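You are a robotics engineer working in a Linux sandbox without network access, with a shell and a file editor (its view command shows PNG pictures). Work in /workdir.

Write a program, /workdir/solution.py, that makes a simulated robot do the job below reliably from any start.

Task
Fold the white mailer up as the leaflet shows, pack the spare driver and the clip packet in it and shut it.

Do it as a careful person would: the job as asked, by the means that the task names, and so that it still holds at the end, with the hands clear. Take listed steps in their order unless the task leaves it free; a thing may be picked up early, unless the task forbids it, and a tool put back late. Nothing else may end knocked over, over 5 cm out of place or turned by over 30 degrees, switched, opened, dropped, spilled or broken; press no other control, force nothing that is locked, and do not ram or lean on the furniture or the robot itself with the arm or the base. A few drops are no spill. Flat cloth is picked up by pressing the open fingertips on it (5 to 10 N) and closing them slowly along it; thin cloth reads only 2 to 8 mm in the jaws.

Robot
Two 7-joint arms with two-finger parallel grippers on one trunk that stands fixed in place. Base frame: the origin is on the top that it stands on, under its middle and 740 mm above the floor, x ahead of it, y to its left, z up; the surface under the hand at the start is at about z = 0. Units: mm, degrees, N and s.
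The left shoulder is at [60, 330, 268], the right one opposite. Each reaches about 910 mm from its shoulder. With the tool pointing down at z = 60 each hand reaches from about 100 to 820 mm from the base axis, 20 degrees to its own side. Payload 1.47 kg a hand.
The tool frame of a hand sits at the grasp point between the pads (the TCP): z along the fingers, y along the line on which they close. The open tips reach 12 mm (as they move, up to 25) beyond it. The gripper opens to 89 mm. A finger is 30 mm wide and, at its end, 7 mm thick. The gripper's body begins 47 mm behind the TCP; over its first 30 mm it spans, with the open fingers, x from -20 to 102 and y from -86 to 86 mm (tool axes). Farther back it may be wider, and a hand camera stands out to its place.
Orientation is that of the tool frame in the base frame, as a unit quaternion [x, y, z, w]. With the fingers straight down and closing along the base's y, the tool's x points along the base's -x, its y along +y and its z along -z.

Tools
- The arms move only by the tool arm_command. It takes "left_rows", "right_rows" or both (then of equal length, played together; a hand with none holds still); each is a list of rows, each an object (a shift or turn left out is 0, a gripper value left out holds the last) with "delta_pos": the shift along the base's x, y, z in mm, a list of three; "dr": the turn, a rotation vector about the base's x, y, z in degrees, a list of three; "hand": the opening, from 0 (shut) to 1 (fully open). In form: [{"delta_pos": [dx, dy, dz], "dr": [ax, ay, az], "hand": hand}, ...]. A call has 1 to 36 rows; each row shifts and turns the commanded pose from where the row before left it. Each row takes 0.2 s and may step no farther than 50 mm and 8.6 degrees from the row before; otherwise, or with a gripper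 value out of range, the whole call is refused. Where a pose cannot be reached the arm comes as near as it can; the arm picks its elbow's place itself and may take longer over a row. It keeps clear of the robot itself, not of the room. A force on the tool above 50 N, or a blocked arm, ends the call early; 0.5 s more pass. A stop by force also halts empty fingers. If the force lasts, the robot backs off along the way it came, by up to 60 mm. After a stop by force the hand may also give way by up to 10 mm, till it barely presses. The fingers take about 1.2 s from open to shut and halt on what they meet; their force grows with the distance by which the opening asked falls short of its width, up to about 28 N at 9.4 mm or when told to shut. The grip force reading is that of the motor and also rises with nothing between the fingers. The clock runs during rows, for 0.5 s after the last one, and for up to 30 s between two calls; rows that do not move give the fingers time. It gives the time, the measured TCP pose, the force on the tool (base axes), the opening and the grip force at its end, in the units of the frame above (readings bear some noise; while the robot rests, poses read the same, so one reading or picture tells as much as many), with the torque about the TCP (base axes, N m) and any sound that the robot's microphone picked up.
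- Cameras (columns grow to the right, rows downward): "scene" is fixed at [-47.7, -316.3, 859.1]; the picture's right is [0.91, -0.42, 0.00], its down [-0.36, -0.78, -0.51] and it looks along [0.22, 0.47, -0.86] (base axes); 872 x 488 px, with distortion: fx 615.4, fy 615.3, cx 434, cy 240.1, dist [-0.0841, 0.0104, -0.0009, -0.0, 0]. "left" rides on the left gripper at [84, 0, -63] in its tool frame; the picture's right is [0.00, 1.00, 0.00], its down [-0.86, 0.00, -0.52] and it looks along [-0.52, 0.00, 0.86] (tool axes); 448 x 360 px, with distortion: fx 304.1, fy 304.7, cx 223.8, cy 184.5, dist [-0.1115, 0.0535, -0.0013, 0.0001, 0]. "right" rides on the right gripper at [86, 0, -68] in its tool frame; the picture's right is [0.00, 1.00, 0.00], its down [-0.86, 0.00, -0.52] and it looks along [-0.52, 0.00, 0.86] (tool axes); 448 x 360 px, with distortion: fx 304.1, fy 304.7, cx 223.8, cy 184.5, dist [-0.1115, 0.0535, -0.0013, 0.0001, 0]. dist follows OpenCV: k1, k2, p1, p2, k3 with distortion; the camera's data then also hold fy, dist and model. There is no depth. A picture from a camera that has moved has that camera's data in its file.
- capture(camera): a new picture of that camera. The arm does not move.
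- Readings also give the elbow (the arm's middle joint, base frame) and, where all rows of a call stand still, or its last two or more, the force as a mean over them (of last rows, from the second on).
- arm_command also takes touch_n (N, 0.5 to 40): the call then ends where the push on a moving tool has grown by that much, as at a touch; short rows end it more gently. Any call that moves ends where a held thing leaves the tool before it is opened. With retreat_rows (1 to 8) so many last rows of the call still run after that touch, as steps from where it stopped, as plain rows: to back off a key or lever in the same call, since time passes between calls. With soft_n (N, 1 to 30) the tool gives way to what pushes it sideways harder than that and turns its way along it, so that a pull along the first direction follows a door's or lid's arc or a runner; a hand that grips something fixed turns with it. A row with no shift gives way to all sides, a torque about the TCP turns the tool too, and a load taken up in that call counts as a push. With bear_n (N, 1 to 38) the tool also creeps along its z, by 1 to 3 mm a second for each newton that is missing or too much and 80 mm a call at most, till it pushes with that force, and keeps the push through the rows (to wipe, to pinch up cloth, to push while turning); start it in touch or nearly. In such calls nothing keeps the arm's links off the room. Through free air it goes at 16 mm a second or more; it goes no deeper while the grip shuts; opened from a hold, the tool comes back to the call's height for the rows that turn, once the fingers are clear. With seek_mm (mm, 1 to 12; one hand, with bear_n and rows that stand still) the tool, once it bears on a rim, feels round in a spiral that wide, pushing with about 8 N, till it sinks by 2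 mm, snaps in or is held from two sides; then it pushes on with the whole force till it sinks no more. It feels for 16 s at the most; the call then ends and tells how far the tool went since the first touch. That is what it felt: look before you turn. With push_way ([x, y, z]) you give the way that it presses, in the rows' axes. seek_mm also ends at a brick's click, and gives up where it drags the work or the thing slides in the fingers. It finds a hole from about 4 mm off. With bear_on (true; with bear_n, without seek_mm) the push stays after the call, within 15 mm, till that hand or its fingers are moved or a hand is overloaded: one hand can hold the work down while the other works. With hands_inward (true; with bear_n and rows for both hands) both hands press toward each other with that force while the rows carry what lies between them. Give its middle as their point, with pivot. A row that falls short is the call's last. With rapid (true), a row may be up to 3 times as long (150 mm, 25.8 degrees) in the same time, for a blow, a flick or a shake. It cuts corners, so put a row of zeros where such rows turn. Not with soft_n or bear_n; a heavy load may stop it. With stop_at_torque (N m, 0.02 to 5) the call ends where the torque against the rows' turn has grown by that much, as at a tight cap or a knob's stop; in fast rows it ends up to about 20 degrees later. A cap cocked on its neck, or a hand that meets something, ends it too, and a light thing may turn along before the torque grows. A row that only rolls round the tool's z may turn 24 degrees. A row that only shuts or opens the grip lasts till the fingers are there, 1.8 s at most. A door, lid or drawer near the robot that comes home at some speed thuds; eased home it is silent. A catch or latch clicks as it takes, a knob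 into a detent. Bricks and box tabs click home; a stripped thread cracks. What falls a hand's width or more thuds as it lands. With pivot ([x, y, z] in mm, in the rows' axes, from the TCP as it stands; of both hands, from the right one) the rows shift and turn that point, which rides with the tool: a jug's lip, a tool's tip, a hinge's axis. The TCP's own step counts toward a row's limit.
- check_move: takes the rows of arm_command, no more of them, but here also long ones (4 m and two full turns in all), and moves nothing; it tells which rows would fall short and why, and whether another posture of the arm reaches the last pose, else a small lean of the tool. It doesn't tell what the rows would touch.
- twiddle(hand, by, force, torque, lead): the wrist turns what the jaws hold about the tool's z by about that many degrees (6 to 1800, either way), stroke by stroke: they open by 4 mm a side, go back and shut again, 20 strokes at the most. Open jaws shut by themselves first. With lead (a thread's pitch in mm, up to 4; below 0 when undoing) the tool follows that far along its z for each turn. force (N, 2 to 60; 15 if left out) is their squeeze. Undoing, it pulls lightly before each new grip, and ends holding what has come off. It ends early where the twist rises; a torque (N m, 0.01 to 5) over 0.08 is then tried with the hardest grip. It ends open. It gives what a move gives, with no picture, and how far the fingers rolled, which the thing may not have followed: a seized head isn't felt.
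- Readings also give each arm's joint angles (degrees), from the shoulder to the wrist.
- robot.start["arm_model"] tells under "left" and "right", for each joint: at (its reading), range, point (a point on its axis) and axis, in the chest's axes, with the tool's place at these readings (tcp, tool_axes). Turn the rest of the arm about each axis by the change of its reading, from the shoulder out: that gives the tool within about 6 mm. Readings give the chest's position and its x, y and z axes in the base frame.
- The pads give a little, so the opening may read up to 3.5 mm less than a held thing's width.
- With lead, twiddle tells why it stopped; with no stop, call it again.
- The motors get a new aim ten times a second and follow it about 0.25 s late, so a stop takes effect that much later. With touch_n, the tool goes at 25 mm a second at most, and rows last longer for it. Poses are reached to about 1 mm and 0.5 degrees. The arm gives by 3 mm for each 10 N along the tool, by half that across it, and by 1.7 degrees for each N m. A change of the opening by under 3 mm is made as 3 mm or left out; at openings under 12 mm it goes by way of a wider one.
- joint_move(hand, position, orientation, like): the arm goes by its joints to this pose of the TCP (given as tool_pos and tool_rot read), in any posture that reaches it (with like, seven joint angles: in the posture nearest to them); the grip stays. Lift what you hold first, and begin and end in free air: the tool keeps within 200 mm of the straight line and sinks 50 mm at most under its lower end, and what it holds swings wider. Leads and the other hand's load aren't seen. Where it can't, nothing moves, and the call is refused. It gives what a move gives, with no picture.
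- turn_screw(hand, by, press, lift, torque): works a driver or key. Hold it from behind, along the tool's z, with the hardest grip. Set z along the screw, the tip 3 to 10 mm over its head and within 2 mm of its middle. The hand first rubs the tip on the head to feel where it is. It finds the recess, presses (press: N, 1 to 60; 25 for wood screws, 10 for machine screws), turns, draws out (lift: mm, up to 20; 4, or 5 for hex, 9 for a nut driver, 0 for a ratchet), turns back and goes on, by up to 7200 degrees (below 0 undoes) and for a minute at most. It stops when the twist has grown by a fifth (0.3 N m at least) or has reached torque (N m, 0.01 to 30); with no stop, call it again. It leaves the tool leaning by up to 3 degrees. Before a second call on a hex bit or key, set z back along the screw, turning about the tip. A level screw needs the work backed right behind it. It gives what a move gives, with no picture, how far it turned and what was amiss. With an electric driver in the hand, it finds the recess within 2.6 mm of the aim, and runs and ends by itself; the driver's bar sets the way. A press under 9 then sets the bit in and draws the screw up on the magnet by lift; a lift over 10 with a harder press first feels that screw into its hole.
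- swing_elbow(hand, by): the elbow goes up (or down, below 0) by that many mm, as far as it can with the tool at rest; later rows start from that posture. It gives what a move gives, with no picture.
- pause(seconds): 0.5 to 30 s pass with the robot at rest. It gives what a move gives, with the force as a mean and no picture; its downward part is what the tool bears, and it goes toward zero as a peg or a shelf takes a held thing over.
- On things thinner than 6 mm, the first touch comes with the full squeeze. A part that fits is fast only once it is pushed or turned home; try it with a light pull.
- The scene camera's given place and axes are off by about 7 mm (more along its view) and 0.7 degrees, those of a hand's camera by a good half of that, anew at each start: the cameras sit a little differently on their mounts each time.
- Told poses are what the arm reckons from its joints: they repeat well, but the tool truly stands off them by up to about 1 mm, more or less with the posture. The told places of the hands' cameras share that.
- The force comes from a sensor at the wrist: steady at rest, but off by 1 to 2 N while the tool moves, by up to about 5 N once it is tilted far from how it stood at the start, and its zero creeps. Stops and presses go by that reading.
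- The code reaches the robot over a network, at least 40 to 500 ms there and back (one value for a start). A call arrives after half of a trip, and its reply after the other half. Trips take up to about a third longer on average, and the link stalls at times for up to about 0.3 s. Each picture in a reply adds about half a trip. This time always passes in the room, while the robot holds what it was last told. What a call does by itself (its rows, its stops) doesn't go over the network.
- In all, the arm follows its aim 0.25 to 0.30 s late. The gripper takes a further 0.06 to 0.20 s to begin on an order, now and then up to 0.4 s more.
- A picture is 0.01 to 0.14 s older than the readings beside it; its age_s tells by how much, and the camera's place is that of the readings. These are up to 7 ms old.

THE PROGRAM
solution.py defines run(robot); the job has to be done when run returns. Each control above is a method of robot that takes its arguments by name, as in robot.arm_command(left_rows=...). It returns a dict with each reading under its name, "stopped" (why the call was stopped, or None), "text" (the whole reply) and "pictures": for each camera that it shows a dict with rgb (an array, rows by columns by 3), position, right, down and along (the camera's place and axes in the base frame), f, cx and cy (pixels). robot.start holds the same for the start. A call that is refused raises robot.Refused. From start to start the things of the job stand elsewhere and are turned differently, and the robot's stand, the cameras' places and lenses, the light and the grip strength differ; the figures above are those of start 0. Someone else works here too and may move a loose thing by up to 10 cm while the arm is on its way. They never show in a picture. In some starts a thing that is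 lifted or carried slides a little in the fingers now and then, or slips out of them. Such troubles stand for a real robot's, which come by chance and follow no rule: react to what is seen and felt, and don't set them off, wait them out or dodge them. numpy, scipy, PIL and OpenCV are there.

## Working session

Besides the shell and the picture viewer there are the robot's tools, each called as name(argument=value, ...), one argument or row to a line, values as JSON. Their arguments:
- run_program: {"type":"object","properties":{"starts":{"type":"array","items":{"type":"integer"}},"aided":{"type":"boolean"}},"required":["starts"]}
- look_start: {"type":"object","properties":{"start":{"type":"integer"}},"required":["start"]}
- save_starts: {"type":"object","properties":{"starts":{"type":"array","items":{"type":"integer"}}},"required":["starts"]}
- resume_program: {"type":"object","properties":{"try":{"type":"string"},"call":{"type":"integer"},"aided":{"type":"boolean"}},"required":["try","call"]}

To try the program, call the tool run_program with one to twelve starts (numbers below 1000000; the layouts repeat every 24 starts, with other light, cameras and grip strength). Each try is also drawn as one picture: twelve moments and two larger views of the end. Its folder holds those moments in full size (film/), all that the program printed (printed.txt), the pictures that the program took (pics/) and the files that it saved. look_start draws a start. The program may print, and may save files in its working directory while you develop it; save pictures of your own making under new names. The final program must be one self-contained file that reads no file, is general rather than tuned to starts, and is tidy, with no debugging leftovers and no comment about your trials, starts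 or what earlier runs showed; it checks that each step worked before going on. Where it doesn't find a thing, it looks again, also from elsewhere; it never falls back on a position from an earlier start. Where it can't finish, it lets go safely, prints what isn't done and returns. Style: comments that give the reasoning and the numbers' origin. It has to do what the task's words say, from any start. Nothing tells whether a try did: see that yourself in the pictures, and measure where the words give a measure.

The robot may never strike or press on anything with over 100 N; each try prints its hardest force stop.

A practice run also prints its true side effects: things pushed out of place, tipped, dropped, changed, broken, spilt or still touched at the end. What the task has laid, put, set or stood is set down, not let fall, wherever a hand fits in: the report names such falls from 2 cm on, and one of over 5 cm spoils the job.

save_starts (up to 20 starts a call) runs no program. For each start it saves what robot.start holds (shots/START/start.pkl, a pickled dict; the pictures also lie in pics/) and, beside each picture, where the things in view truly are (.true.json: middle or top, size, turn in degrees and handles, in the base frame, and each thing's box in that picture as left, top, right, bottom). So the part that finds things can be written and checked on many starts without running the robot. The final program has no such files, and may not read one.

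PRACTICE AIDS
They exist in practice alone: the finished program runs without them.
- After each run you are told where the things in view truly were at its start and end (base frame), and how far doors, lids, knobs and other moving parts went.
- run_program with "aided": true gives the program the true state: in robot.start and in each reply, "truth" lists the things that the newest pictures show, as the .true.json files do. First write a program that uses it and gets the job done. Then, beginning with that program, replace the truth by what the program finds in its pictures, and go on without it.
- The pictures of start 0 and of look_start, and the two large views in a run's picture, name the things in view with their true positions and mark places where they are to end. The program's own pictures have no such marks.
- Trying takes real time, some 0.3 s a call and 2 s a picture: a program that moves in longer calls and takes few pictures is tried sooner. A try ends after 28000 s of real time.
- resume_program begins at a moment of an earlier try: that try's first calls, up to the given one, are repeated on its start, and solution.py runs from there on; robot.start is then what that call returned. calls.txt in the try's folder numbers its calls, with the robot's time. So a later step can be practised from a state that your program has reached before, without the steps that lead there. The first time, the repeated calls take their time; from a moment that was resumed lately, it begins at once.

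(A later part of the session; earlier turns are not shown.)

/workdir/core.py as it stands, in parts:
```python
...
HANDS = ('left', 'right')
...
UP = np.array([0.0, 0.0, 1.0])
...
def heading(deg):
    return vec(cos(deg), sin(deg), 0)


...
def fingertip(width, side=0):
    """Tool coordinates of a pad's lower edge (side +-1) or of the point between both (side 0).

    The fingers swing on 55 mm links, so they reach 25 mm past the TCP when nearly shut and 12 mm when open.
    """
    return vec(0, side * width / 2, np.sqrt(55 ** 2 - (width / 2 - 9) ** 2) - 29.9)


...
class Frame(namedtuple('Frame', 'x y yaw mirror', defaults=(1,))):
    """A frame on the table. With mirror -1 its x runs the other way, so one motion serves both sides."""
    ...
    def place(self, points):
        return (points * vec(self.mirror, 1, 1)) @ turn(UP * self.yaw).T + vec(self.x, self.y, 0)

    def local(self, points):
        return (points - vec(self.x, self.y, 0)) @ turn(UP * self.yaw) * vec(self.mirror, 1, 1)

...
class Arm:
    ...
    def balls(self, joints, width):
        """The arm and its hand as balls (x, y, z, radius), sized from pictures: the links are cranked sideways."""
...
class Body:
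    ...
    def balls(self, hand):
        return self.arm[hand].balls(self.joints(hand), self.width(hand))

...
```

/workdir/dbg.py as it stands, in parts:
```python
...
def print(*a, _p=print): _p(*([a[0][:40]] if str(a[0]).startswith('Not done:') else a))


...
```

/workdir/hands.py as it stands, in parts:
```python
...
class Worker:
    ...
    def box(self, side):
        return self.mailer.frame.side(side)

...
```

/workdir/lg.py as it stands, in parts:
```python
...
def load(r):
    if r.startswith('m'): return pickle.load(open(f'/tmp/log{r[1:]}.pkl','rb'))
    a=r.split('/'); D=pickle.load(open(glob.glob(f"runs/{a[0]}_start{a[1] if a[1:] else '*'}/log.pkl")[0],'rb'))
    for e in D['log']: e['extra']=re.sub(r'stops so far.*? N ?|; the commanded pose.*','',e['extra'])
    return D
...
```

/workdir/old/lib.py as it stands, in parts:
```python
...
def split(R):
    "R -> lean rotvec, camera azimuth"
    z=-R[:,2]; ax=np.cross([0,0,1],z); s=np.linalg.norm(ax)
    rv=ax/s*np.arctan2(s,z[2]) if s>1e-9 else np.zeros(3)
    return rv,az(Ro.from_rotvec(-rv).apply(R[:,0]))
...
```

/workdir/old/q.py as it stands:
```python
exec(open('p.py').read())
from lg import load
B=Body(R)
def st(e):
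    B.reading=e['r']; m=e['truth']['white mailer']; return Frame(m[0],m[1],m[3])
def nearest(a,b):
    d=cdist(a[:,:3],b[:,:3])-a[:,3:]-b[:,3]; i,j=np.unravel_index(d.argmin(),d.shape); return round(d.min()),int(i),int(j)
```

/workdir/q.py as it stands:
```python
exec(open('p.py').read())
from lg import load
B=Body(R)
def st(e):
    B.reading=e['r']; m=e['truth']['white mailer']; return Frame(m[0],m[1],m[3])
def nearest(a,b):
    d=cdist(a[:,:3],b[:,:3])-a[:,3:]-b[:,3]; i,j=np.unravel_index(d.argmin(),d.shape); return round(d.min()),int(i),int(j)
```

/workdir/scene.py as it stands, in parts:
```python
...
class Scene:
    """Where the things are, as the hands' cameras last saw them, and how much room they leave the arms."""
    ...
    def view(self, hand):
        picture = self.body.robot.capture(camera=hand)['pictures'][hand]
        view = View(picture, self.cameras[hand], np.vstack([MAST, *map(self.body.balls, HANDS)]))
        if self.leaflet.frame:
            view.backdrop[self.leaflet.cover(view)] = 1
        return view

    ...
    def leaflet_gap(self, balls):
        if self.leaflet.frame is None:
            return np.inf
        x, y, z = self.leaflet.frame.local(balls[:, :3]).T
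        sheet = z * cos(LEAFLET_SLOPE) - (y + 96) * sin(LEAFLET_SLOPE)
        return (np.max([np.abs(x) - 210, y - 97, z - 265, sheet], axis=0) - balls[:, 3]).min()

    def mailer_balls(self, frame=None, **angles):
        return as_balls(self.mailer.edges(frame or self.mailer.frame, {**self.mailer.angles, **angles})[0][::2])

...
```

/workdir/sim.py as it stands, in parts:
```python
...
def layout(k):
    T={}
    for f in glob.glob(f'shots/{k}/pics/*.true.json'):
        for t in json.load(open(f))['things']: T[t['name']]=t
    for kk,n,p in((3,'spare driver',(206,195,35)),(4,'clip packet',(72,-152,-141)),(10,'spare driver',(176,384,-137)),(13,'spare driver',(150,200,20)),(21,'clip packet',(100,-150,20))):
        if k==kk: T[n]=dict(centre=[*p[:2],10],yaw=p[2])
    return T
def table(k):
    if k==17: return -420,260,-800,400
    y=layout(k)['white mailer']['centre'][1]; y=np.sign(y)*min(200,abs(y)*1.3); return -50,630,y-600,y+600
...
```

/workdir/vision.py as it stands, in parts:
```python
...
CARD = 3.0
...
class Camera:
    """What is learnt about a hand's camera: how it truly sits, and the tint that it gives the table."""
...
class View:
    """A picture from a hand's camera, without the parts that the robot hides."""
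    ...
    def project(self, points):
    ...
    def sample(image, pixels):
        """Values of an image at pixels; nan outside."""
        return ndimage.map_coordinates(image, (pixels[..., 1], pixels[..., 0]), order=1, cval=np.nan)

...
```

View /workdir/pics/m.png

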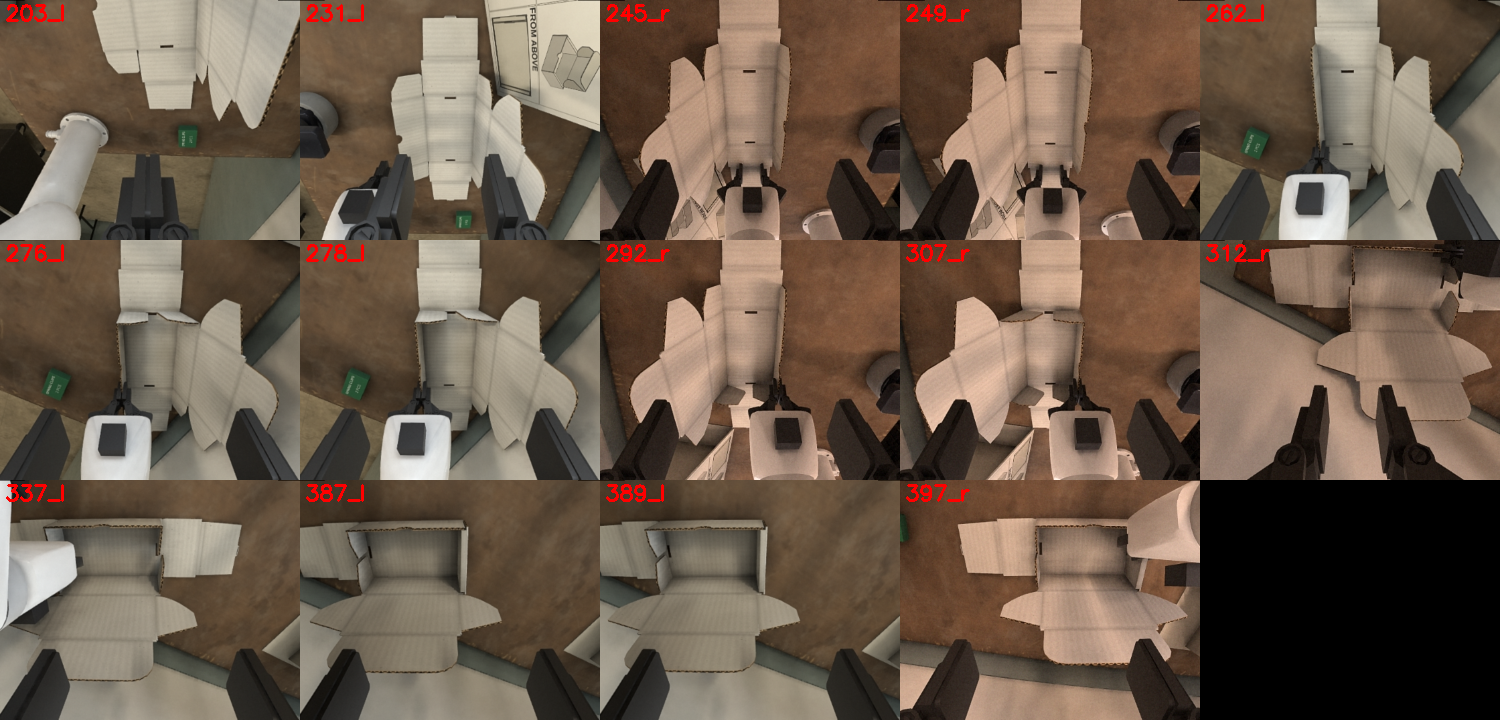

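```bash
cd /workdir && export OMP_NUM_THREADS=1 OPENBLAS_NUM_THREADS=1 && cat > /tmp/a.py <<'E'
exec(open('q.py').read())
for k in range(24):
    T=sim.layout(k); print(k,sim.table(k),np.round(T['leaflet']['centre'][:2]) if 'leaflet' in T else None, end=' | ' if k%3<2 else '\n')
D=load('052/110'); e=[e for e in D['log'] if e['n']==457][0]; B.reading=e['r']; b=B.balls('right'); i=np.argsort(-(b[:,0]+b[:,3]))[:4]; print(i,b[i])
for r in '052/96 052/100 052/101 052/103 052/106 052/107 052/110 052/114'.split():
    m=load(r)['marks'][0][2]; t=np.array(m['table']); ys=(-400,-200,0,200,400)
    print(r,sim.table(int(r[4:])%24),[round(float(np.min([(-c-b*y)/a for a,b,c in t if a>0.01]))) for y in ys])
S=Scene(B); S.leaflet.frame=Frame(412,272,-77); S.mailer.angles.update(back=62,front=90)
print([round(S.leaflet_gap(S.mailer_balls(Frame(*x)))) for x in np.linspace((455,-180,-60),(305,0,-80),12)])
E
python3 /tmp/a.py
```

```text
0 (-50, 630, np.float64(-402.4), np.float64(797.6)) [486. 128.] | 1 (-50, 630, np.float64(-800.0), np.float64(400.0)) [ 499. -290.] | 2 (-50, 630, np.float64(-400.0), np.float64(800.0)) [511. 124.]
3 (-50, 630, np.float64(-800.0), np.float64(400.0)) [ 493. -214.] | 4 (-50, 630, np.float64(-400.0), np.float64(800.0)) [493. 230.] | 5 (-50, 630, np.float64(-527.2), np.float64(672.8)) [527. 215.]
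6 (-50, 630, np.float64(-400.0), np.float64(800.0)) [518. 154.] | 7 (-50, 630, np.float64(-800.0), np.float64(400.0)) [ 478. -207.] | 8 (-50, 630, np.float64(-800.0), np.float64(400.0)) [509. -15.]
9 (-50, 630, np.float64(-400.0), np.float64(800.0)) [481. 115.] | 10 (-50, 630, np.float64(-400.0), np.float64(800.0)) [524. 220.] | 11 (-50, 630, np.float64(-743.0), np.float64(457.0)) [505. -90.]
12 (-50, 630, np.float64(-400.0), np.float64(800.0)) [488. 310.] | 13 (-50, 630, np.float64(-800.0), np.float64(400.0)) [ 524. -144.] | 14 (-50, 630, np.float64(-400.0), np.float64(800.0)) [412. 272.]
15 (-50, 630, np.float64(-400.0), np.float64(800.0)) [516. 185.] | 16 (-50, 630, np.float64(-624.7), np.float64(575.3)) [545.  -7.] | 17 (-420, 260, -800, 400) None
18 (-50, 630, np.float64(-400.0), np.float64(800.0)) [425. 259.] | 19 (-50, 630, np.float64(-400.0), np.float64(800.0)) [507. 162.] | 20 (-50, 630, np.float64(-800.0), np.float64(400.0)) [ 495. -171.]
21 (-50, 630, np.float64(-400.0), np.float64(800.0)) [503. 222.] | 22 (-50, 630, np.float64(-400.0), np.float64(800.0)) [521. 241.] | 23 (-50, 630, np.float64(-800.0), np.float64(400.0)) [ 501. -257.]
[23 24 25 22] [[ 569.1 -342.4  396.    43.5]
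 [ 555.9 -388.1  389.3   43.2]
 [ 542.6 -433.7  382.7   43. ]
 [ 527.7 -337.5  423.6   43.7]]
052/96 (-50, 630, np.float64(-402.4), np.float64(797.6)) [630, 630, 590, 529, 468]
052/100 (-50, 630, np.float64(-400.0), np.float64(800.0)) [-80, 630, 630, 554, 470]
052/101 (-50, 630, np.float64(-527.2), np.float64(672.8)) [-60, 630, 627, 564, 502]
052/103 (-50, 630, np.float64(-800.0), np.float64(400.0)) [496, 553, 610, 630, 630]
052/106 (-50, 630, np.float64(-400.0), np.float64(800.0)) [-50, 640, 630, 547, 463]
052/107 (-50, 630, np.float64(-743.0), np.float64(457.0)) [490, 527, 564, 601, 630]
052/110 (-50, 630, np.float64(-400.0), np.float64(800.0)) [547, 580, 580, 543, 482]
052/114 (-50, 630, np.float64(-400.0), np.float64(800.0)) [513, 580, 580, 570, 502]
[26, 6, -8, -8, -9, -8, -10, -8, -4, 2, 6, 10]
```

```bash
cd /workdir && export OMP_NUM_THREADS=1 OPENBLAS_NUM_THREADS=1 && python3 lg.py 052/114 54:70 r | cut -c1-220; echo; python3 lg.py 052/114 416:424 r | cut -c1-220; echo; python3 lg.py 052/107 76:92 | cut -c1-200;  python3 lg.py 052/107 122:132 | cut -c1-200
```

```text
54 picture
55 swing/swing 
56 hover/grip 
57 swing/swing 
58 pick/travel R(222 241 58)f(0 0 0)w72 
59 picture
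60 in_hand/pick R(221 241 34)f(0 0 0)w72 
61 R(221 241 13)f(0 0 0)w72 
62 pick/grip R(222 242 7)f(0 0 1)w41 
63 carry/rise cp=188 -110 272 120 0 
64 swing/swing cp=533 -111 9 92 0 heard: thud stopped (right hand): the held thing left the tool
65 
66 hover/grip 
67 swing/swing 
68 picture
69 
70 

416 hover/rise 
417 swing/swing 
418 hover/grip 
419 swing/swing 
420 picture
421 hover/grip 
422 swing/swing 
423 pick/travel stopped in row 3 (right hand): the force on the tool passed its limit at 50 N (the readings are from after the stop)
424 swing/swing 

76 picture
77 take_flap/pry L(-42 130 7)f(-1 -3 23)w0 R(-3 277 10)f(-1 0 0)w0 
78 pry/catch_edge L(-42 130 7)f(-1 -3 23)w0 R(-2 277 0)f(-1 0 0)w0 
79 catch_edge/push L(-42 130 7)f(-1 -3 23)w0 R(-2 277 0)f(0 -1 3)w0 
80 L(-42 130 7)f(-1 -3 23)w0 R(-2 277 0)f(1 -2 5)w0 
81 pry/catch_edge L(-42 130 7)f(-1 -3 23)w0 R(-3 271 0)f(-1 2 4)w0 
82 catch_edge/push L(-42 130 7)f(-1 -3 23)w0 R(-3 270 0)f(0 2 4)w0 
83 L(-42 130 7)f(-1 -3 23)w0 R(-3 269 0)f(0 3 3)w0 
84 L(-42 130 7)f(-1 -3 23)w0 R(-3 269 0)f(-1 6 2)w0 
85 catch_edge/press L(-41 131 7)f(-1 -3 23)w0 R(-2 270 0)f(1 9 1)w0 
86 L(-41 130 7)f(-1 -3 23)w0 R(-1 269 0)f(1 10 0)w0 
87 L(-40 130 7)f(-1 -4 23)w0 R(1 268 0)f(2 11 1)w0 wm=109 -109 2 -95 0 
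88 take_flap/pry L(-42 130 7)f(-1 -4 23)w0 R(-3 239 40)f(-1 0 1)w0 
89 L(-42 130 7)f(-1 -4 23)w0 R(-4 277 60)f(0 -1 0)w0 
90 draw_blank/take_flap L(-42 131 7)f(-1 -4 23)w0 R(-3 233 60)f(0 0 0)w71 
91 L(-42 131 7)f(-1 -4 23)w0 R(-2 207 28)f(0 0 0)w20 
92 pinch/grip L(-42 131 7)f(-1 -4 23)w0 R(-2 207 29)f(0 0 0)w0 
122 catch_edge/push L(-43 130 10)f(-2 -2 23)w0 R(-4 270 0)f(0 2 4)w0 
123 L(-43 130 10)f(-2 -2 24)w0 R(-4 270 0)f(1 4 3)w0 
124 L(-42 130 10)f(-2 -2 24)w0 R(-3 269 0)f(0 6 2)w0 
125 catch_edge/press L(-42 130 10)f(-2 -3 24)w0 R(-3 269 0)f(0 9 0)w0 
126 L(-41 131 10)f(-2 -3 24)w0 R(-1 269 0)f(2 11 0)w0 wm=108 -105 2 -96 0 
127 L(-41 131 10)f(-2 -3 24)w0 R(0 268 0)f(1 11 0)w0 
128 take_flap/pry L(-42 131 10)f(-2 -5 24)w0 R(-3 238 40)f(0 0 0)w0 
129 L(-42 131 10)f(-2 -4 24)w0 R(-6 277 60)f(-1 0 0)w0 
130 draw_blank/take_flap L(-42 131 10)f(-2 -5 24)w0 R(-5 233 61)f(-1 0 0)w71 
131 L(-42 130 10)f(-2 -5 24)w0 R(-4 206 28)f(-1 0 0)w20 
132 pinch/grip L(-42 130 10)f(-2 -5 24)w0 R(-4 206 29)f(-1 0 0)w0 
```

```bash
cd /workdir && export OMP_NUM_THREADS=1 OPENBLAS_NUM_THREADS=1 && python3 lg.py 052/107 384:419 r | cut -c1-160; python3 lg.py 052/107 440:460 l | cut -c1-140 | grep -v '^[0-9]* L([^)]*)f([^)]*)w0 $'; echo;  python3 lg.py 052/103 336:343 r | cut -c1-160
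```

```text
384 catch_edge/press R(223 0 0)f(5 0 3)w0 
385 take_flap/pry R(193 -1 57)f(4 -1 4)w0 wm=305 23 2 -90 0 rwt=21 riw=38 
386 R(232 -1 71)f(0 0 0)w0 rwt=5 riw=13 
387 crease_side/take_flap R(183 -15 70)f(0 0 0)w81 
388 R(152 -15 39)f(1 0 1)w20 row=8 rwt=22 riw=51 
389 pinch/grip R(152 -15 39)f(-1 0 1)w3 riw=59 
390 fold_side/crease_side R(91 -15 104)f(1 0 -3)w3 wm=305 19 5 -90 3 low=3 row=80 rwt=3 riw=4 
391 crease_side/wait R(91 -15 104)f(1 0 -3)w3 
392 fold_side/crease_side R(126 -15 89)f(-3 1 -3)w3 wm=305 17 5 -90 2 row=49 rwt=10 riw=29 
393 crease_side/grip R(128 -15 88)f(0 0 0)w30 wm=305 19 2 -90 0 low=1 row=46 riw=24 
394 fold_side/crease_side R(128 -15 136)f(0 1 1)w30 
395 attempt/fold_side R(75 21 36)f(-4 -5 13)w20 wm=305 21 1 -90 0 rbe=89 row=89 rwt=92 rfe=89 riw=71 
396 latch/grip R(75 21 36)f(-4 -5 14)w20 
397 latch/sink R(75 21 36)f(1 -7 24)w20 
398 R(75 21 36)f(3 -6 32)w20 rwt=90 riw=73 
399 R(75 21 35)f(4 -6 36)w20 
400 latch/wait R(75 21 35)f(4 -6 36)w20 
401 fold_side/latch R(78 22 37)f(-4 0 0)w14 rwt=74 riw=99 
402 R(80 22 37)f(-4 -1 0)w10 wm=303 21 2 -91 0 rwt=70 riw=110 
403 latch/grip R(80 22 37)f(-4 -1 0)w10 
404 latch/sink R(79 22 36)f(0 -2 9)w10 
405 R(80 21 35)f(0 -2 11)w10 rwt=81 riw=100 heard: click
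406 R(80 21 35)f(3 -3 20)w10 
407 R(80 21 34)f(5 -5 28)w10 
408 R(80 21 33)f(4 -4 30)w10 
409 R(80 21 31)f(4 -4 30)w10 rwt=82 riw=98 
410 R(80 21 28)f(3 -2 30)w10 
411 R(80 22 26)f(2 -2 30)w10 rwt=85 riw=96 
412 R(80 22 23)f(2 -2 29)w10 
413 R(80 22 21)f(1 -2 30)w10 rwt=87 riw=94 
414 R(80 22 19)f(1 -2 33)w10 
415 R(80 22 19)f(2 -2 36)w10 rwt=90 riw=91 
416 latch/wait R(80 21 18)f(1 -1 36)w10 rwt=94 riw=87 
417 fold_side/latch R(80 21 19)f(-6 0 0)w10 wm=302 19 2 -91 0 lbe=88 
418 fold_side/grip R(83 18 20)f(-1 -2 0)w40 wm=303 22 2 -90 0 
419 attempt/fold_side R(81 -13 110)f(0 0 1)w40 
440 take_flap/pry L(-232 -1 10)f(-1 0 1)w0 
441 pry/catch_edge L(-232 -1 0)f(0 0 1)w0 
442 catch_edge/push L(-232 -1 0)f(1 0 3)w0 
444 pry/catch_edge L(-226 -1 0)f(-6 0 10)w0 
445 catch_edge/push L(-224 -1 0)f(-6 0 10)w0 
448 catch_edge/press L(-224 -1 0)f(-4 0 1)w0 wm=304 -21 2 -90 0 
451 take_flap/pry L(-191 -1 56)f(-6 -1 6)w0 lwt=15 liw=45 
452 L(-230 -1 70)f(0 0 1)w0 lwt=3 liw=18 
453 crease_side/take_flap L(-181 -15 70)f(0 0 1)w81 
454 L(-151 -15 38)f(-2 -1 1)w20 low=6 lwt=17 liw=59 
455 pinch/grip L(-152 -15 39)f(-3 0 1)w3 liw=66 
456 fold_side/crease_side L(-92 -16 104)f(-2 0 -2)w3 wm=305 -19 6 -90 2 low=81 lwt=1 liw=6 
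457 crease_side/wait L(-92 -16 104)f(-1 0 -2)w3 
458 fold_side/crease_side L(-127 -15 88)f(2 0 -1)w3 low=49 lwt=6 liw=32 
459 crease_side/grip L(-129 -16 88)f(0 0 1)w30 wm=305 -20 2 -90 0 low=46 liw=28 
460 fold_side/crease_side L(-129 -15 135)f(0 0 1)w30 

336 crease_side/take_flap R(154 -13 38)f(2 0 1)w20 riw=61 rwt=18 
337 pinch/grip R(154 -13 39)f(-2 0 0)w3 row=4 riw=67 
338 fold_side/crease_side R(94 -14 105)f(2 0 -2)w3 wm=304 21 3 -90 1 row=80 riw=8 rwt=2 
339 crease_side/wait R(95 -14 105)f(1 1 -2)w3 
340 fold_side/crease_side R(130 -13 89)f(-2 0 -2)w3 row=47 riw=34 rwt=8 
341 crease_side/grip R(130 -13 88)f(0 0 0)w30 row=44 riw=28 
342 fold_side/crease_side R(131 -13 136)f(0 0 0)w30 
343 attempt/fold_side R(78 23 31)f(-6 1 5)w14 rbe=90 row=90 rfe=90 riw=128 rwt=44 
```

```bash
cd /workdir && export OMP_NUM_THREADS=1 OPENBLAS_NUM_THREADS=1 && python3 lg.py 052/96 286:317 | cut -c1-140 | awk 'NR%2==1 || /click|=/' ; cat > /tmp/a.py <<'E'
from lg import *
f=lambda v:' '.join('%.1f'%x for x in v)
for r in '051/74 051/75 051/76 051/78 051/88 052/96 052/100 052/101 052/103 052/106 052/107 052/110 052/114'.split():
    L=load(r)['log']; I=[i for i,e in enumerate(L) if 'hold_ears/sink' in e['where']]; i=I[0]-1; j=i+1
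    while 'hold_ears' in L[j]['where']: j+=1
    k=[k for k,e in enumerate(L) if e['where'].endswith('latch/grip')][0]-1
    o=[]
    for e in (L[i-1],L[i],L[j-1],L[k]):
        T=e['truth']; m=T['white mailer']; F=Frame(m[0],m[1],m[3])
        P=[F.local(np.array(e['r'][h+'_tool_pos'])+Rotation.from_quat(e['r'][h+'_tool_rot']).as_matrix()@fingertip(max(0,e['r'][h+'_grip_width']))) for h in HANDS]
        p=min(P,key=lambda p:p[2]); o.append('%.1f/%.1f z%.1f'%(T['front wall'],T['back wall'],p[2]))
    print(r,*o,sep=' | ')
E
PYTHONPATH=$PYTHONPATH:. python3 /tmp/a.py
```

```text
286 latch/grip L(-79 23 30)f(0 1 4)w11 R(81 3 17)f(0 0 5)w3 lwt=54 liw=123 
287 latch/sink L(-79 23 29)f(-1 0 10)w10 R(81 3 17)f(0 0 4)w3 lwt=57 liw=122 
288 L(-79 23 26)f(-2 1 9)w9 R(81 3 17)f(0 0 3)w3 lwt=60 
289 L(-79 23 23)f(-2 1 8)w9 R(81 3 17)f(0 0 4)w3 liw=120 
290 L(-79 23 21)f(-2 -1 11)w9 R(81 3 17)f(0 0 4)w3 
291 L(-79 23 20)f(-4 -2 18)w10 R(81 3 17)f(0 0 4)w3 lwt=67 liw=113 
292 L(-79 23 19)f(-5 -2 24)w10 R(81 3 17)f(0 0 4)w3 
293 L(-79 23 18)f(-6 -4 31)w10 R(81 3 17)f(0 0 3)w3 lwt=69 liw=111 
294 L(-79 22 18)f(-6 -3 36)w10 R(81 3 17)f(0 0 4)w3 
295 latch/wait L(-80 22 18)f(-6 -3 36)w10 R(80 3 17)f(0 0 4)w3 lwt=71 liw=109 
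296 fold_side/latch L(-80 21 18)f(3 1 2)w10 R(81 3 17)f(-2 -1 4)w3 
298 latch/grip L(-80 22 19)f(2 0 3)w10 R(81 3 18)f(-3 0 0)w3 lwt=68 liw=112 
300 L(-80 21 18)f(-4 -1 18)w10 R(80 4 17)f(-1 -1 0)w3 
302 L(-80 23 18)f(-5 -2 32)w10 R(80 3 17)f(-1 -1 0)w3 
304 latch/wait L(-79 22 18)f(-6 -2 36)w10 R(80 3 17)f(0 0 0)w3 lwt=70 liw=110 
305 fold_side/latch L(-80 22 19)f(4 2 2)w9 R(81 4 18)f(-3 -1 0)w3 wm=304 -39 2 -90 1 
306 L(-80 22 19)f(4 1 2)w9 R(81 3 19)f(-4 -1 0)w3 
308 latch/sink L(-80 22 19)f(1 0 8)w9 R(81 3 19)f(-3 0 0)w3 
309 L(-80 22 18)f(-2 0 18)w9 R(80 3 19)f(-3 0 0)w3 wm=304 -41 3 -90 1 
310 L(-80 21 18)f(-5 -1 25)w9 R(81 4 18)f(-2 -1 0)w3 
312 L(-80 23 17)f(-4 -2 33)w10 R(81 3 19)f(-2 -1 0)w3 lwt=81 liw=99 heard: click
313 L(-79 23 16)f(-5 -3 38)w10 R(81 3 19)f(-2 -1 0)w3 lwt=86 liw=95 
314 latch/wait L(-80 21 16)f(-4 -2 37)w10 R(80 4 19)f(-1 0 0)w3 lwt=88 liw=92 
315 fold_side/latch L(-80 22 18)f(5 2 1)w10 R(81 4 20)f(-4 -1 0)w4 wm=304 -39 4 -90 1 rbe=88 rfe=88 
316 fold_side/grip L(-81 21 18)f(1 1 1)w40 R(81 3 19)f(-1 -1 0)w3 wm=304 -41 3 -90 1 
051/74 | 80.0/78.5 z27.0 | 79.8/78.2 z27.0 | 87.9/88.3 z17.5 | 88.2/88.9 z17.1
051/75 | 79.9/78.3 z26.7 | 79.6/78.2 z26.8 | 90.5/87.5 z16.8 | 91.4/88.5 z15.9
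051/76 | 80.2/78.2 z26.4 | 80.0/78.0 z27.7 | 91.6/87.5 z17.2 | 91.4/87.9 z17.1
051/78 | 80.2/78.5 z27.4 | 79.9/78.2 z27.4 | 91.5/87.8 z17.0 | 91.9/88.3 z16.6
051/88 | 79.4/77.0 z26.9 | 79.2/76.8 z27.1 | 90.4/85.4 z17.3 | 90.9/86.1 z16.7
052/96 | 80.2/78.0 z26.8 | 79.8/77.9 z26.9 | 90.3/86.5 z17.7 | 91.1/87.4 z17.0
052/100 | 80.2/78.9 z27.2 | 80.0/78.6 z27.3 | 89.7/86.4 z18.6 | 90.0/86.9 z18.3
052/101 | 79.6/78.4 z27.2 | 79.1/78.4 z27.3 | 88.8/85.6 z18.8 | 89.2/86.2 z18.3
052/103 | 79.6/78.8 z27.6 | 79.4/78.6 z27.6 | 89.1/86.8 z18.5 | 89.6/87.4 z18.0
052/106 | 80.4/78.3 z27.7 | 80.1/78.1 z27.7 | 88.5/85.6 z19.6 | 88.8/86.1 z18.9
052/107 | 79.6/78.5 z27.0 | 79.2/78.4 z27.1 | 89.1/86.2 z18.3 | 89.5/86.8 z17.8
052/110 | 79.5/78.0 z27.4 | 79.3/77.7 z27.4 | 90.5/83.6 z18.4 | 90.6/83.9 z18.0
052/114 | 80.3/77.1 z26.8 | 80.1/76.9 z26.8 | 89.7/84.1 z18.3 | 89.9/84.6 z17.9
```

```bash
cd /workdir && export OMP_NUM_THREADS=1 OPENBLAS_NUM_THREADS=1 && cat > sl.py <<'E'
"""sl.py RUN/START..: item carries"""
from lg import *
for r in sys.argv[1:]:
    L=[e for e in load(r)['log'] if 'left_tool_pos' in e['r']]
    for i,e in enumerate(L):
        if e['where'].endswith('pick/grip'):
            h=min(HANDS,key=lambda h:e['r'][h+'_tool_pos'][2]); o=[]; t0=e['r']['time']; j=i
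            while j==i or any(w in L[j]['where'] for w in('carry','set_down')):
                x=L[j]; p=x['r'][h+'_tool_pos']; o.append('%.1f(%.0f,%.0f,%.0f)w%.0f%s'%(x['r']['time']-t0,*p,x['r'][h+'_grip_width'],'!' if 'left the' in x['extra'] or 'thud' in x['extra'] else '')); j+=1
            print(r,e['n'],h[0],*o[:4],o[-1][:4])
E
python3 sl.py 051/88 052/96 052/100 052/103 052/106 052/107 052/114 | cut -c1-170; python3 lg.py 052/96 403:414 r | cut -c1-160
```

```text
051/88 31 l 0.0(243,312,34)w36 1.2(244,312,122)w36 3.2(332,300,122)w36 5.0(332,300,74)w36 9.5(
051/88 356 l 0.0(326,300,36)w36 2.1(326,300,295)w36 4.3(359,127,287)w29! 4.3(
051/88 374 l 0.0(367,163,34)w36 1.3(366,164,122)w36 3.3(371,300,122)w36 4.3(372,300,74)w36 8.8(
051/88 391 l 0.0(364,300,36)w36 1.9(364,300,294)w36 5.1(298,-16,293)w36 7.3(300,-24,114)w36 12.8
051/88 413 l 0.0(278,-313,30)w42 1.6(278,-313,184)w42 4.8(274,-219,348)w42 8.2(301,6,183)w41 14.6
052/96 30 l 0.0(211,371,28)w74 1.4(211,371,118)w74 3.2(300,412,115)w74 4.4(300,412,68)w74 9.0(
052/96 47 r 0.0(215,-114,30)w42 1.3(214,-115,124)w41 3.5(326,-340,123)w41 4.6(326,-340,70)w41 9.2(
052/96 388 l 0.0(306,419,36)w36 2.0(306,419,294)w36 4.8(299,33,294)w36 7.3(299,34,113)w36 12.3
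052/96 408 r 0.0(327,-341,30)w35 0.0(
052/96 427 r 0.0(377,-386,30)w42 2.0(376,-386,293)w42 4.9(298,4,292)w42 7.4(300,5,108)w42 12.4
052/100 29 l 0.0(107,526,29)w74 1.6(108,526,119)w74 3.4(160,564,117)w74 4.7(160,564,69)w74 10.1
052/100 58 r 0.0(38,-102,28)w61 1.6(38,-102,122)w61 5.7(320,-320,121)w61 7.2(320,-320,68)w61 12.7
052/100 382 l 0.0(164,562,36)w36 2.4(164,562,294)w36 5.8(300,35,293)w36 9.0(302,35,113)w36 14.9
052/100 402 r 0.0(324,-320,30)w41 2.3(324,-321,294)w41 5.7(302,6,293)w41 8.8(303,6,108)w41 15.2
052/103 30 l 0.0(120,135,29)w74 1.5(120,135,118)w74 3.9(320,316,117)w74 5.1(320,316,69)w74 10.3
052/103 47 r 0.0(192,-459,30)w41 1.5(192,-459,122)w41 3.3(232,-528,121)w41 4.6(232,-528,70)w41 9.9(
052/103 426 l 0.0(326,320,36)w36 2.3(326,321,294)w36 5.9(302,-34,294)w36 9.0(303,-34,113)w36 14.7
052/103 446 r 0.0(242,-517,30)w42 2.2(241,-517,293)w42 5.2(303,-5,293)w42 8.1(303,-4,108)w42 13.8
052/106 30 l 0.0(183,392,33)w36 1.5(184,392,121)w36 3.2(308,408,121)w36 4.5(308,408,74)w36 9.7(
052/106 48 r 0.0(56,-107,30)w41 1.5(56,-108,124)w41 4.2(326,-320,123)w41 5.4(326,-320,70)w41 10.8
052/106 373 l 0.0(304,406,36)w36 2.1(304,405,294)w36 6.0(303,34,293)w36 8.8(303,33,114)w36 15.1
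052/106 393 r 0.0(326,-320,30)w41 2.1(325,-320,294)w41 5.5(303,4,293)w41 8.3(305,5,108)w41 14.5
052/107 34 l 0.0(7,216,34)w36 1.3(7,216,122)w36 3.2(174,195,110)w36 4.9(320,309,122)w36 10.3
052/107 53 r 0.0(104,-503,30)w41 1.3(104,-502,121)w41 2.4(152,-568,121)w41 3.4(152,-568,70)w41 8.1(
052/107 493 l 0.0(320,327,36)w36 2.0(319,327,294)w36 6.7(301,-33,293)w36 9.0(301,-34,113)w36 13.9
052/107 513 r 0.0(155,-565,30)w41 2.0(155,-564,293)w41 6.3(301,-4,293)w41 8.7(301,-3,108)w41 13.7
052/114 44 l 0.0(207,438,33)w36 1.3(207,438,122)w36 2.6(268,508,121)w36 3.7(268,508,74)w36 8.4(
052/114 62 r 0.0(185,-104,31)w41 2.0(185,-105,294)w41 4.2(521,-94,292)w35! 4.2(
052/114 407 l 0.0(263,504,36)w36 1.9(262,504,294)w36 5.0(259,14,293)w36 7.3(258,14,113)w36 11.7
052/114 447 r 0.0(530,-112,27)w61 1.2(529,-112,121)w61 2.3(515,-101,120)w61 3.3(515,-100,66)w61 8.2(
403 swing/swing 
404 pick/travel R(361 21 57)f(0 0 0)w72 
405 picture
406 in_hand/pick R(361 21 35)f(0 0 0)w72 cp=370 -385 9 -176 0 
407 R(361 22 13)f(0 0 0)w72 
408 pick/grip R(361 20 6)f(0 0 0)w35 
409 let_go/grip R(361 21 8)f(0 0 0)w51 
410 attempt/let_go R(361 31 52)f(0 0 0)w51 
411 let_go/rise 
412 swing/swing 
413 hover/grip 
414 swing/swing 
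```

```bash
cd /workdir && export OMP_NUM_THREADS=1 OPENBLAS_NUM_THREADS=1 && cat > lk.py <<'E'
"""lk.py RUN/START:text:index ... : montage of looks"""
from lg import *
ims=[]
for a in sys.argv[1:]:
    r,t,i=a.split(':'); K=[k for k in load(r)['looks'] if t in k['where']][int(i)]
    ims.append(cv2.putText(cv2.imdecode(K['pic']['rgb'],1)[...,::-1].copy(),f"{r} {K['n']}",(5,20),0,.6,(0,0,255),2))
n=3 if len(ims)!=4 else 2
while len(ims)%n and len(ims)>n: ims.append(ims[0]*0)
cv2.imwrite('pics/m.png',np.vstack([np.hstack(ims[i:i+n]) for i in range(0,len(ims),n)]))
E
python3 lk.py 052/96:fold_wing:0 052/96:fold_wing:1 052/96:pack/in_hand:0 052/103:fold_wing:0 052/103:pack/look:0 052/103:pack/look:1
```

```text
Traceback (most recent call last):
  File "/workdir/lk.py", line 5, in <module>
    r,t,i=a.split(':'); K=[k for k in load(r)['looks'] if t in k['where']][int(i)]
                          ~~~~~~~~~~~~~~~~~~~~~~~~~~~~~~~~~~~~~~~~~~~~~~~~^^^^^^^^
IndexError: list index out of range
```

View /workdir/pics/m.png

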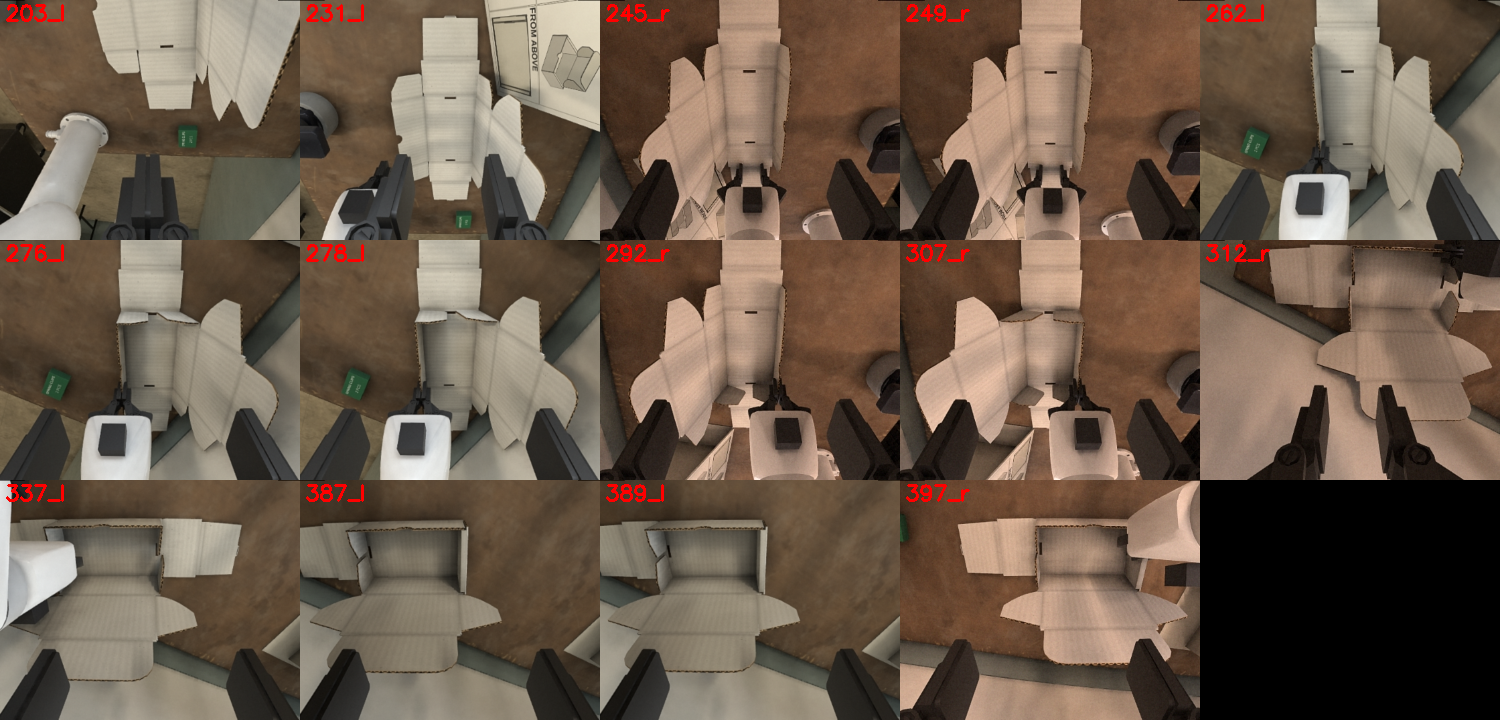

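```bash
cd /workdir && export OMP_NUM_THREADS=1 OPENBLAS_NUM_THREADS=1 && python3 lk.py 052/96:fold_wing:0 052/96:fold_wing:1 052/96:pack/in_hand:0 052/103:fold_wing:0 052/103:pack/carry:0 052/103:pack/carry:1 && echo ok
```

```text
Traceback (most recent call last):
  File "/workdir/lk.py", line 5, in <module>
    r,t,i=a.split(':'); K=[k for k in load(r)['looks'] if t in k['where']][int(i)]
                          ~~~~~~~~~~~~~~~~~~~~~~~~~~~~~~~~~~~~~~~~~~~~~~~~^^^^^^^^
IndexError: list index out of range
```

```bash
cd /workdir && export OMP_NUM_THREADS=1 OPENBLAS_NUM_THREADS=1 && python3 -c "
from lg import *
for k in load('052/96')['looks'][-20:]: print(k['n'],k['where'])" | head -20
```

```text
325 attempt/fold_side/inspect/look/_logged_view/view
327 attempt/fold_side/clamp/take_wall/inspect/look/_logged_view/view
335 attempt/fold_side/inspect/look/_logged_view/view
378 attempt/fold_side/inspect/look/_logged_view/view
381 attempt/pack/make_way/find/glances/_logged_view/view
385 attempt/pack/__enter__/in_hand/pick/_logged_view/view
391 attempt/pack/look/_logged_view/view
401 attempt/pack/make_way/find/glances/_logged_view/view
405 attempt/pack/__enter__/in_hand/pick/_logged_view/view
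416 attempt/find_blank/glances/_logged_view/view
420 attempt/pack/make_way/find/glances/_logged_view/view
424 attempt/pack/__enter__/in_hand/pick/_logged_view/view
430 attempt/pack/look/_logged_view/view
439 attempt/fold_wing/clamp/take_wall/inspect/look/_logged_view/view
447 attempt/fold_wing/inspect/look/_logged_view/view
458 attempt/fold_wing/inspect/look/_logged_view/view
465 attempt/fold_wing/clamp/take_wall/inspect/look/_logged_view/view
473 attempt/fold_wing/inspect/look/_logged_view/view
484 attempt/fold_wing/inspect/look/_logged_view/view
514 attempt/shut_lid/inspect/look/_logged_view/view
```

```bash
cd /workdir && export OMP_NUM_THREADS=1 OPENBLAS_NUM_THREADS=1 && python3 lk.py 052/96:fold_wing:0 052/96:find_blank:-1 052/96:pick:-3 052/103:fold_wing:0 052/103:pack/look:0 052/103:shut_lid:-1 && echo ok
```

```text
ok
```

View /workdir/pics/m.png

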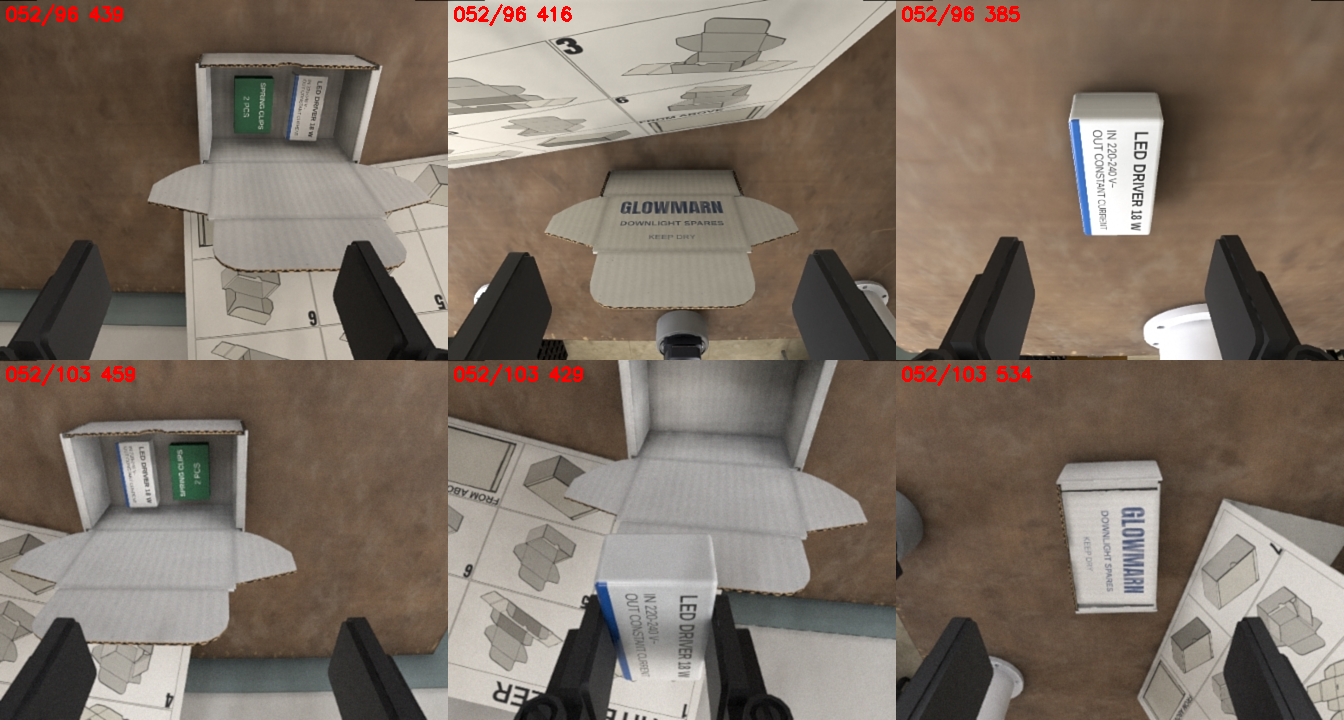

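```bash
cd /workdir && export OMP_NUM_THREADS=1 OPENBLAS_NUM_THREADS=1 && cat w.py | head -20; cat > /tmp/a.py <<'E'
exec(open('q.py').read())
def mkview(K):
    c=Camera(); c.error=K['error']; c.table_tint=K['tint']
    return View({**K['pic'],'rgb':cv2.imdecode(K['pic']['rgb'],1)},c,K['balls'])
def sought(item, view, box, shade):
    best=(0,None)
    shifts=np.array(list(itertools.product(range(-60,61,3),range(-33,34,3),[0])),np.float32)
    out=np.repeat([heading(a) for a in range(0,360,90)],5,axis=0)
    rim=out/2+np.cross(UP,out)*np.tile(np.linspace(-.36,.36,5),4)[:,None]+UP
    for size,yaw in itertools.product((item.size,item.size[[0,2,1]]),range(0,180,6)):
        pairs=Frame(0,0,yaw).place(np.array([rim*size-3*out,rim*size+3*out])+UP*CARD)
        a,b=view.sample(view.light,view.project(box.place(pairs[:,None]+shifts[:,None])))
        sides=np.median(np.nan_to_num((a-b)*shade).reshape(-1,4,5),axis=2)
        inside=(np.abs(pairs[0][None]+shifts[:,None])[...,:2]<(75,47)).all(axis=(1,2))
        sc=np.sort(sides,axis=1)[:,1]*inside
        i=sc.argmax()
        if sc[i]>best[0]: best=(sc[i],(*shifts[i,:2],yaw,size[1]))
    return best
for r in '051/74 051/75 051/78 051/88 052/96 052/100 052/101 052/103 052/106 052/107 052/110 052/114'.split():
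    D=load(r); S=Scene(B); Ks=D['looks']; o=[]
    for K in ([k for k in Ks if 'fold_side/inspect' in k['where']][-1], *[k for k in Ks if 'fold_wing/clamp' in k['where']][:2]):
        v=mkview(K); t=time.time()
        for it,sh in zip(S.items,(1,-1)):
            s,p=sought(it,v,Frame(*K['got'][0][:3]),sh); o.append('%.2f(%d,%d,%d,%d)'%(s,*p))
        o.append('|')
    print(r,*o,round(time.time()-t,1))
E
python3 /tmp/a.py
```

```text
"""offline vision harness over the looks of real runs"""
import pickle,sys,time,glob
for f in 'core vision scene'.split(): exec(compile(open(f+'.py').read(),f+'.py','exec'))
from lg import load, ab
np.set_printoptions(precision=2,suppress=True,linewidth=200)
class R: start=pickle.load(open('shots/0/start.pkl','rb'))
NAMES = {'front': 'front wall', 'back': 'back wall', 'lid': 'lid', 'tuck': 'tuck flap'}
for _s, _h in {1:'right',-1:'left'}.items():
    NAMES.update({(a, _s): f'{_h} {b}' for a, b in (('front ear',) * 2, ('back ear',) * 2, ('wing', 'lid wing'), ('outer', 'outer wall'), ('rim', 'wall top'), ('inner', 'inner wall'))})
def mkview(L,cams):
    v=View({**L['pic'],'rgb':cv2.imdecode(L['pic']['rgb'],1)},cams[L['hand']],L['balls']); v.hand=L['hand']; return v
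def tf(L,n='white mailer'): m=L['truth'][n]; return Frame(m[0],m[1],m[3])
def ta(L): return {'floor':0,**{k:L['truth'].get(n,0) for k,n in NAMES.items()}}
def err(L,g): F=tf(L); return np.r_[F.local(g.at(0,0))[:2],wrap(g.yaw-F.yaw)]
def wh(L): return '/'.join(x[:10] for x in L['where'].split('/')[:-2] if x!='look')[-30:]
def paint(view,card=None,z=2):
    im=view.rgb[:,:,::-1].astype(np.uint8).copy(); im[np.isnan(view.light),2]=160; im=cv2.resize(im,None,fx=z,fy=z,interpolation=cv2.INTER_CUBIC)
    if card:
        _,_,P,A=card.visible(view,card.angles); f,c=view.find_edges(P,A,3); ok=c&(np.linalg.norm(f-P,axis=1)<1.5)
        for p,o in zip(P,ok): cv2.circle(im,tuple((((p+.5)*z-.5)*8).astype(int).tolist()),10,(0,200,0) if o else (0,0,255),-1,shift=3)
051/74 0.18(-45,-3,84,36) 0.17(-36,33,0,17) | 0.71(-33,0,84,36) 0.37(-6,-12,96,42) | 0.89(-30,0,90,36) 0.39(-6,-18,90,17) | 0.4
051/75 0.16(39,-3,90,36) 0.18(36,33,6,17) | 0.84(33,0,90,36) 0.59(51,-18,90,17) | 0.75(33,3,84,36) 0.54(-9,-6,90,42) | 0.4
051/78 0.22(-45,-3,90,36) 0.15(-57,9,108,17) | 0.64(-33,3,90,36) 0.26(-54,-18,108,17) | 0.69(-33,3,90,36) 0.39(9,-15,78,42) | 0.4
051/88 0.11(24,-18,174,36) 0.19(39,30,12,17) | 0.76(30,0,90,36) 0.51(-9,-3,96,42) | 0.71(30,0,90,36) 0.48(6,-15,90,17) | 0.4
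052/96 0.23(-45,-3,90,36) 0.16(-39,33,174,17) | 0.61(-33,3,90,36) 0.40(21,-30,0,17) | 0.67(-30,3,90,36) 0.40(-6,-18,90,17) | 0.4
052/100 0.15(-42,-3,96,36) 0.15(42,30,12,17) | 0.66(-33,0,90,36) 0.44(6,-15,78,42) | 0.45(-39,-6,84,22) 0.50(-3,-15,126,17) | 0.4
052/101 0.19(-48,0,84,36) 0.18(39,33,0,17) | 0.74(-30,3,90,36) 0.37(21,-30,0,17) | 0.65(-30,3,90,36) 0.64(12,-3,90,42) | 0.4
052/103 0.18(39,-3,84,36) 0.18(57,6,102,17) | 0.68(30,3,90,36) 0.43(-6,-15,102,42) | 0.82(30,3,90,36) 0.49(-6,-12,102,42) | 0.4
052/106 0.23(-45,-3,90,36) 0.19(42,33,6,17) | 0.65(-33,0,90,36) 0.47(21,-30,0,17) | 0.84(-30,3,90,36) 0.53(-6,-15,90,17) | 0.4
052/107 0.18(42,-3,90,36) 0.20(60,12,90,17) | 0.65(30,3,90,36) 0.36(-21,-30,0,17) | 0.77(30,3,90,36) 0.53(6,-15,90,17) | 0.4
052/110 0.24(-42,-3,90,36) 0.18(-57,-12,90,17) | 0.75(-18,0,90,36) 0.28(21,-12,0,42) | 0.73(-30,3,90,36) 0.52(12,-15,90,42) | 0.4
052/114 0.27(-45,-3,90,36) 0.19(-60,3,78,17) | 0.4
```

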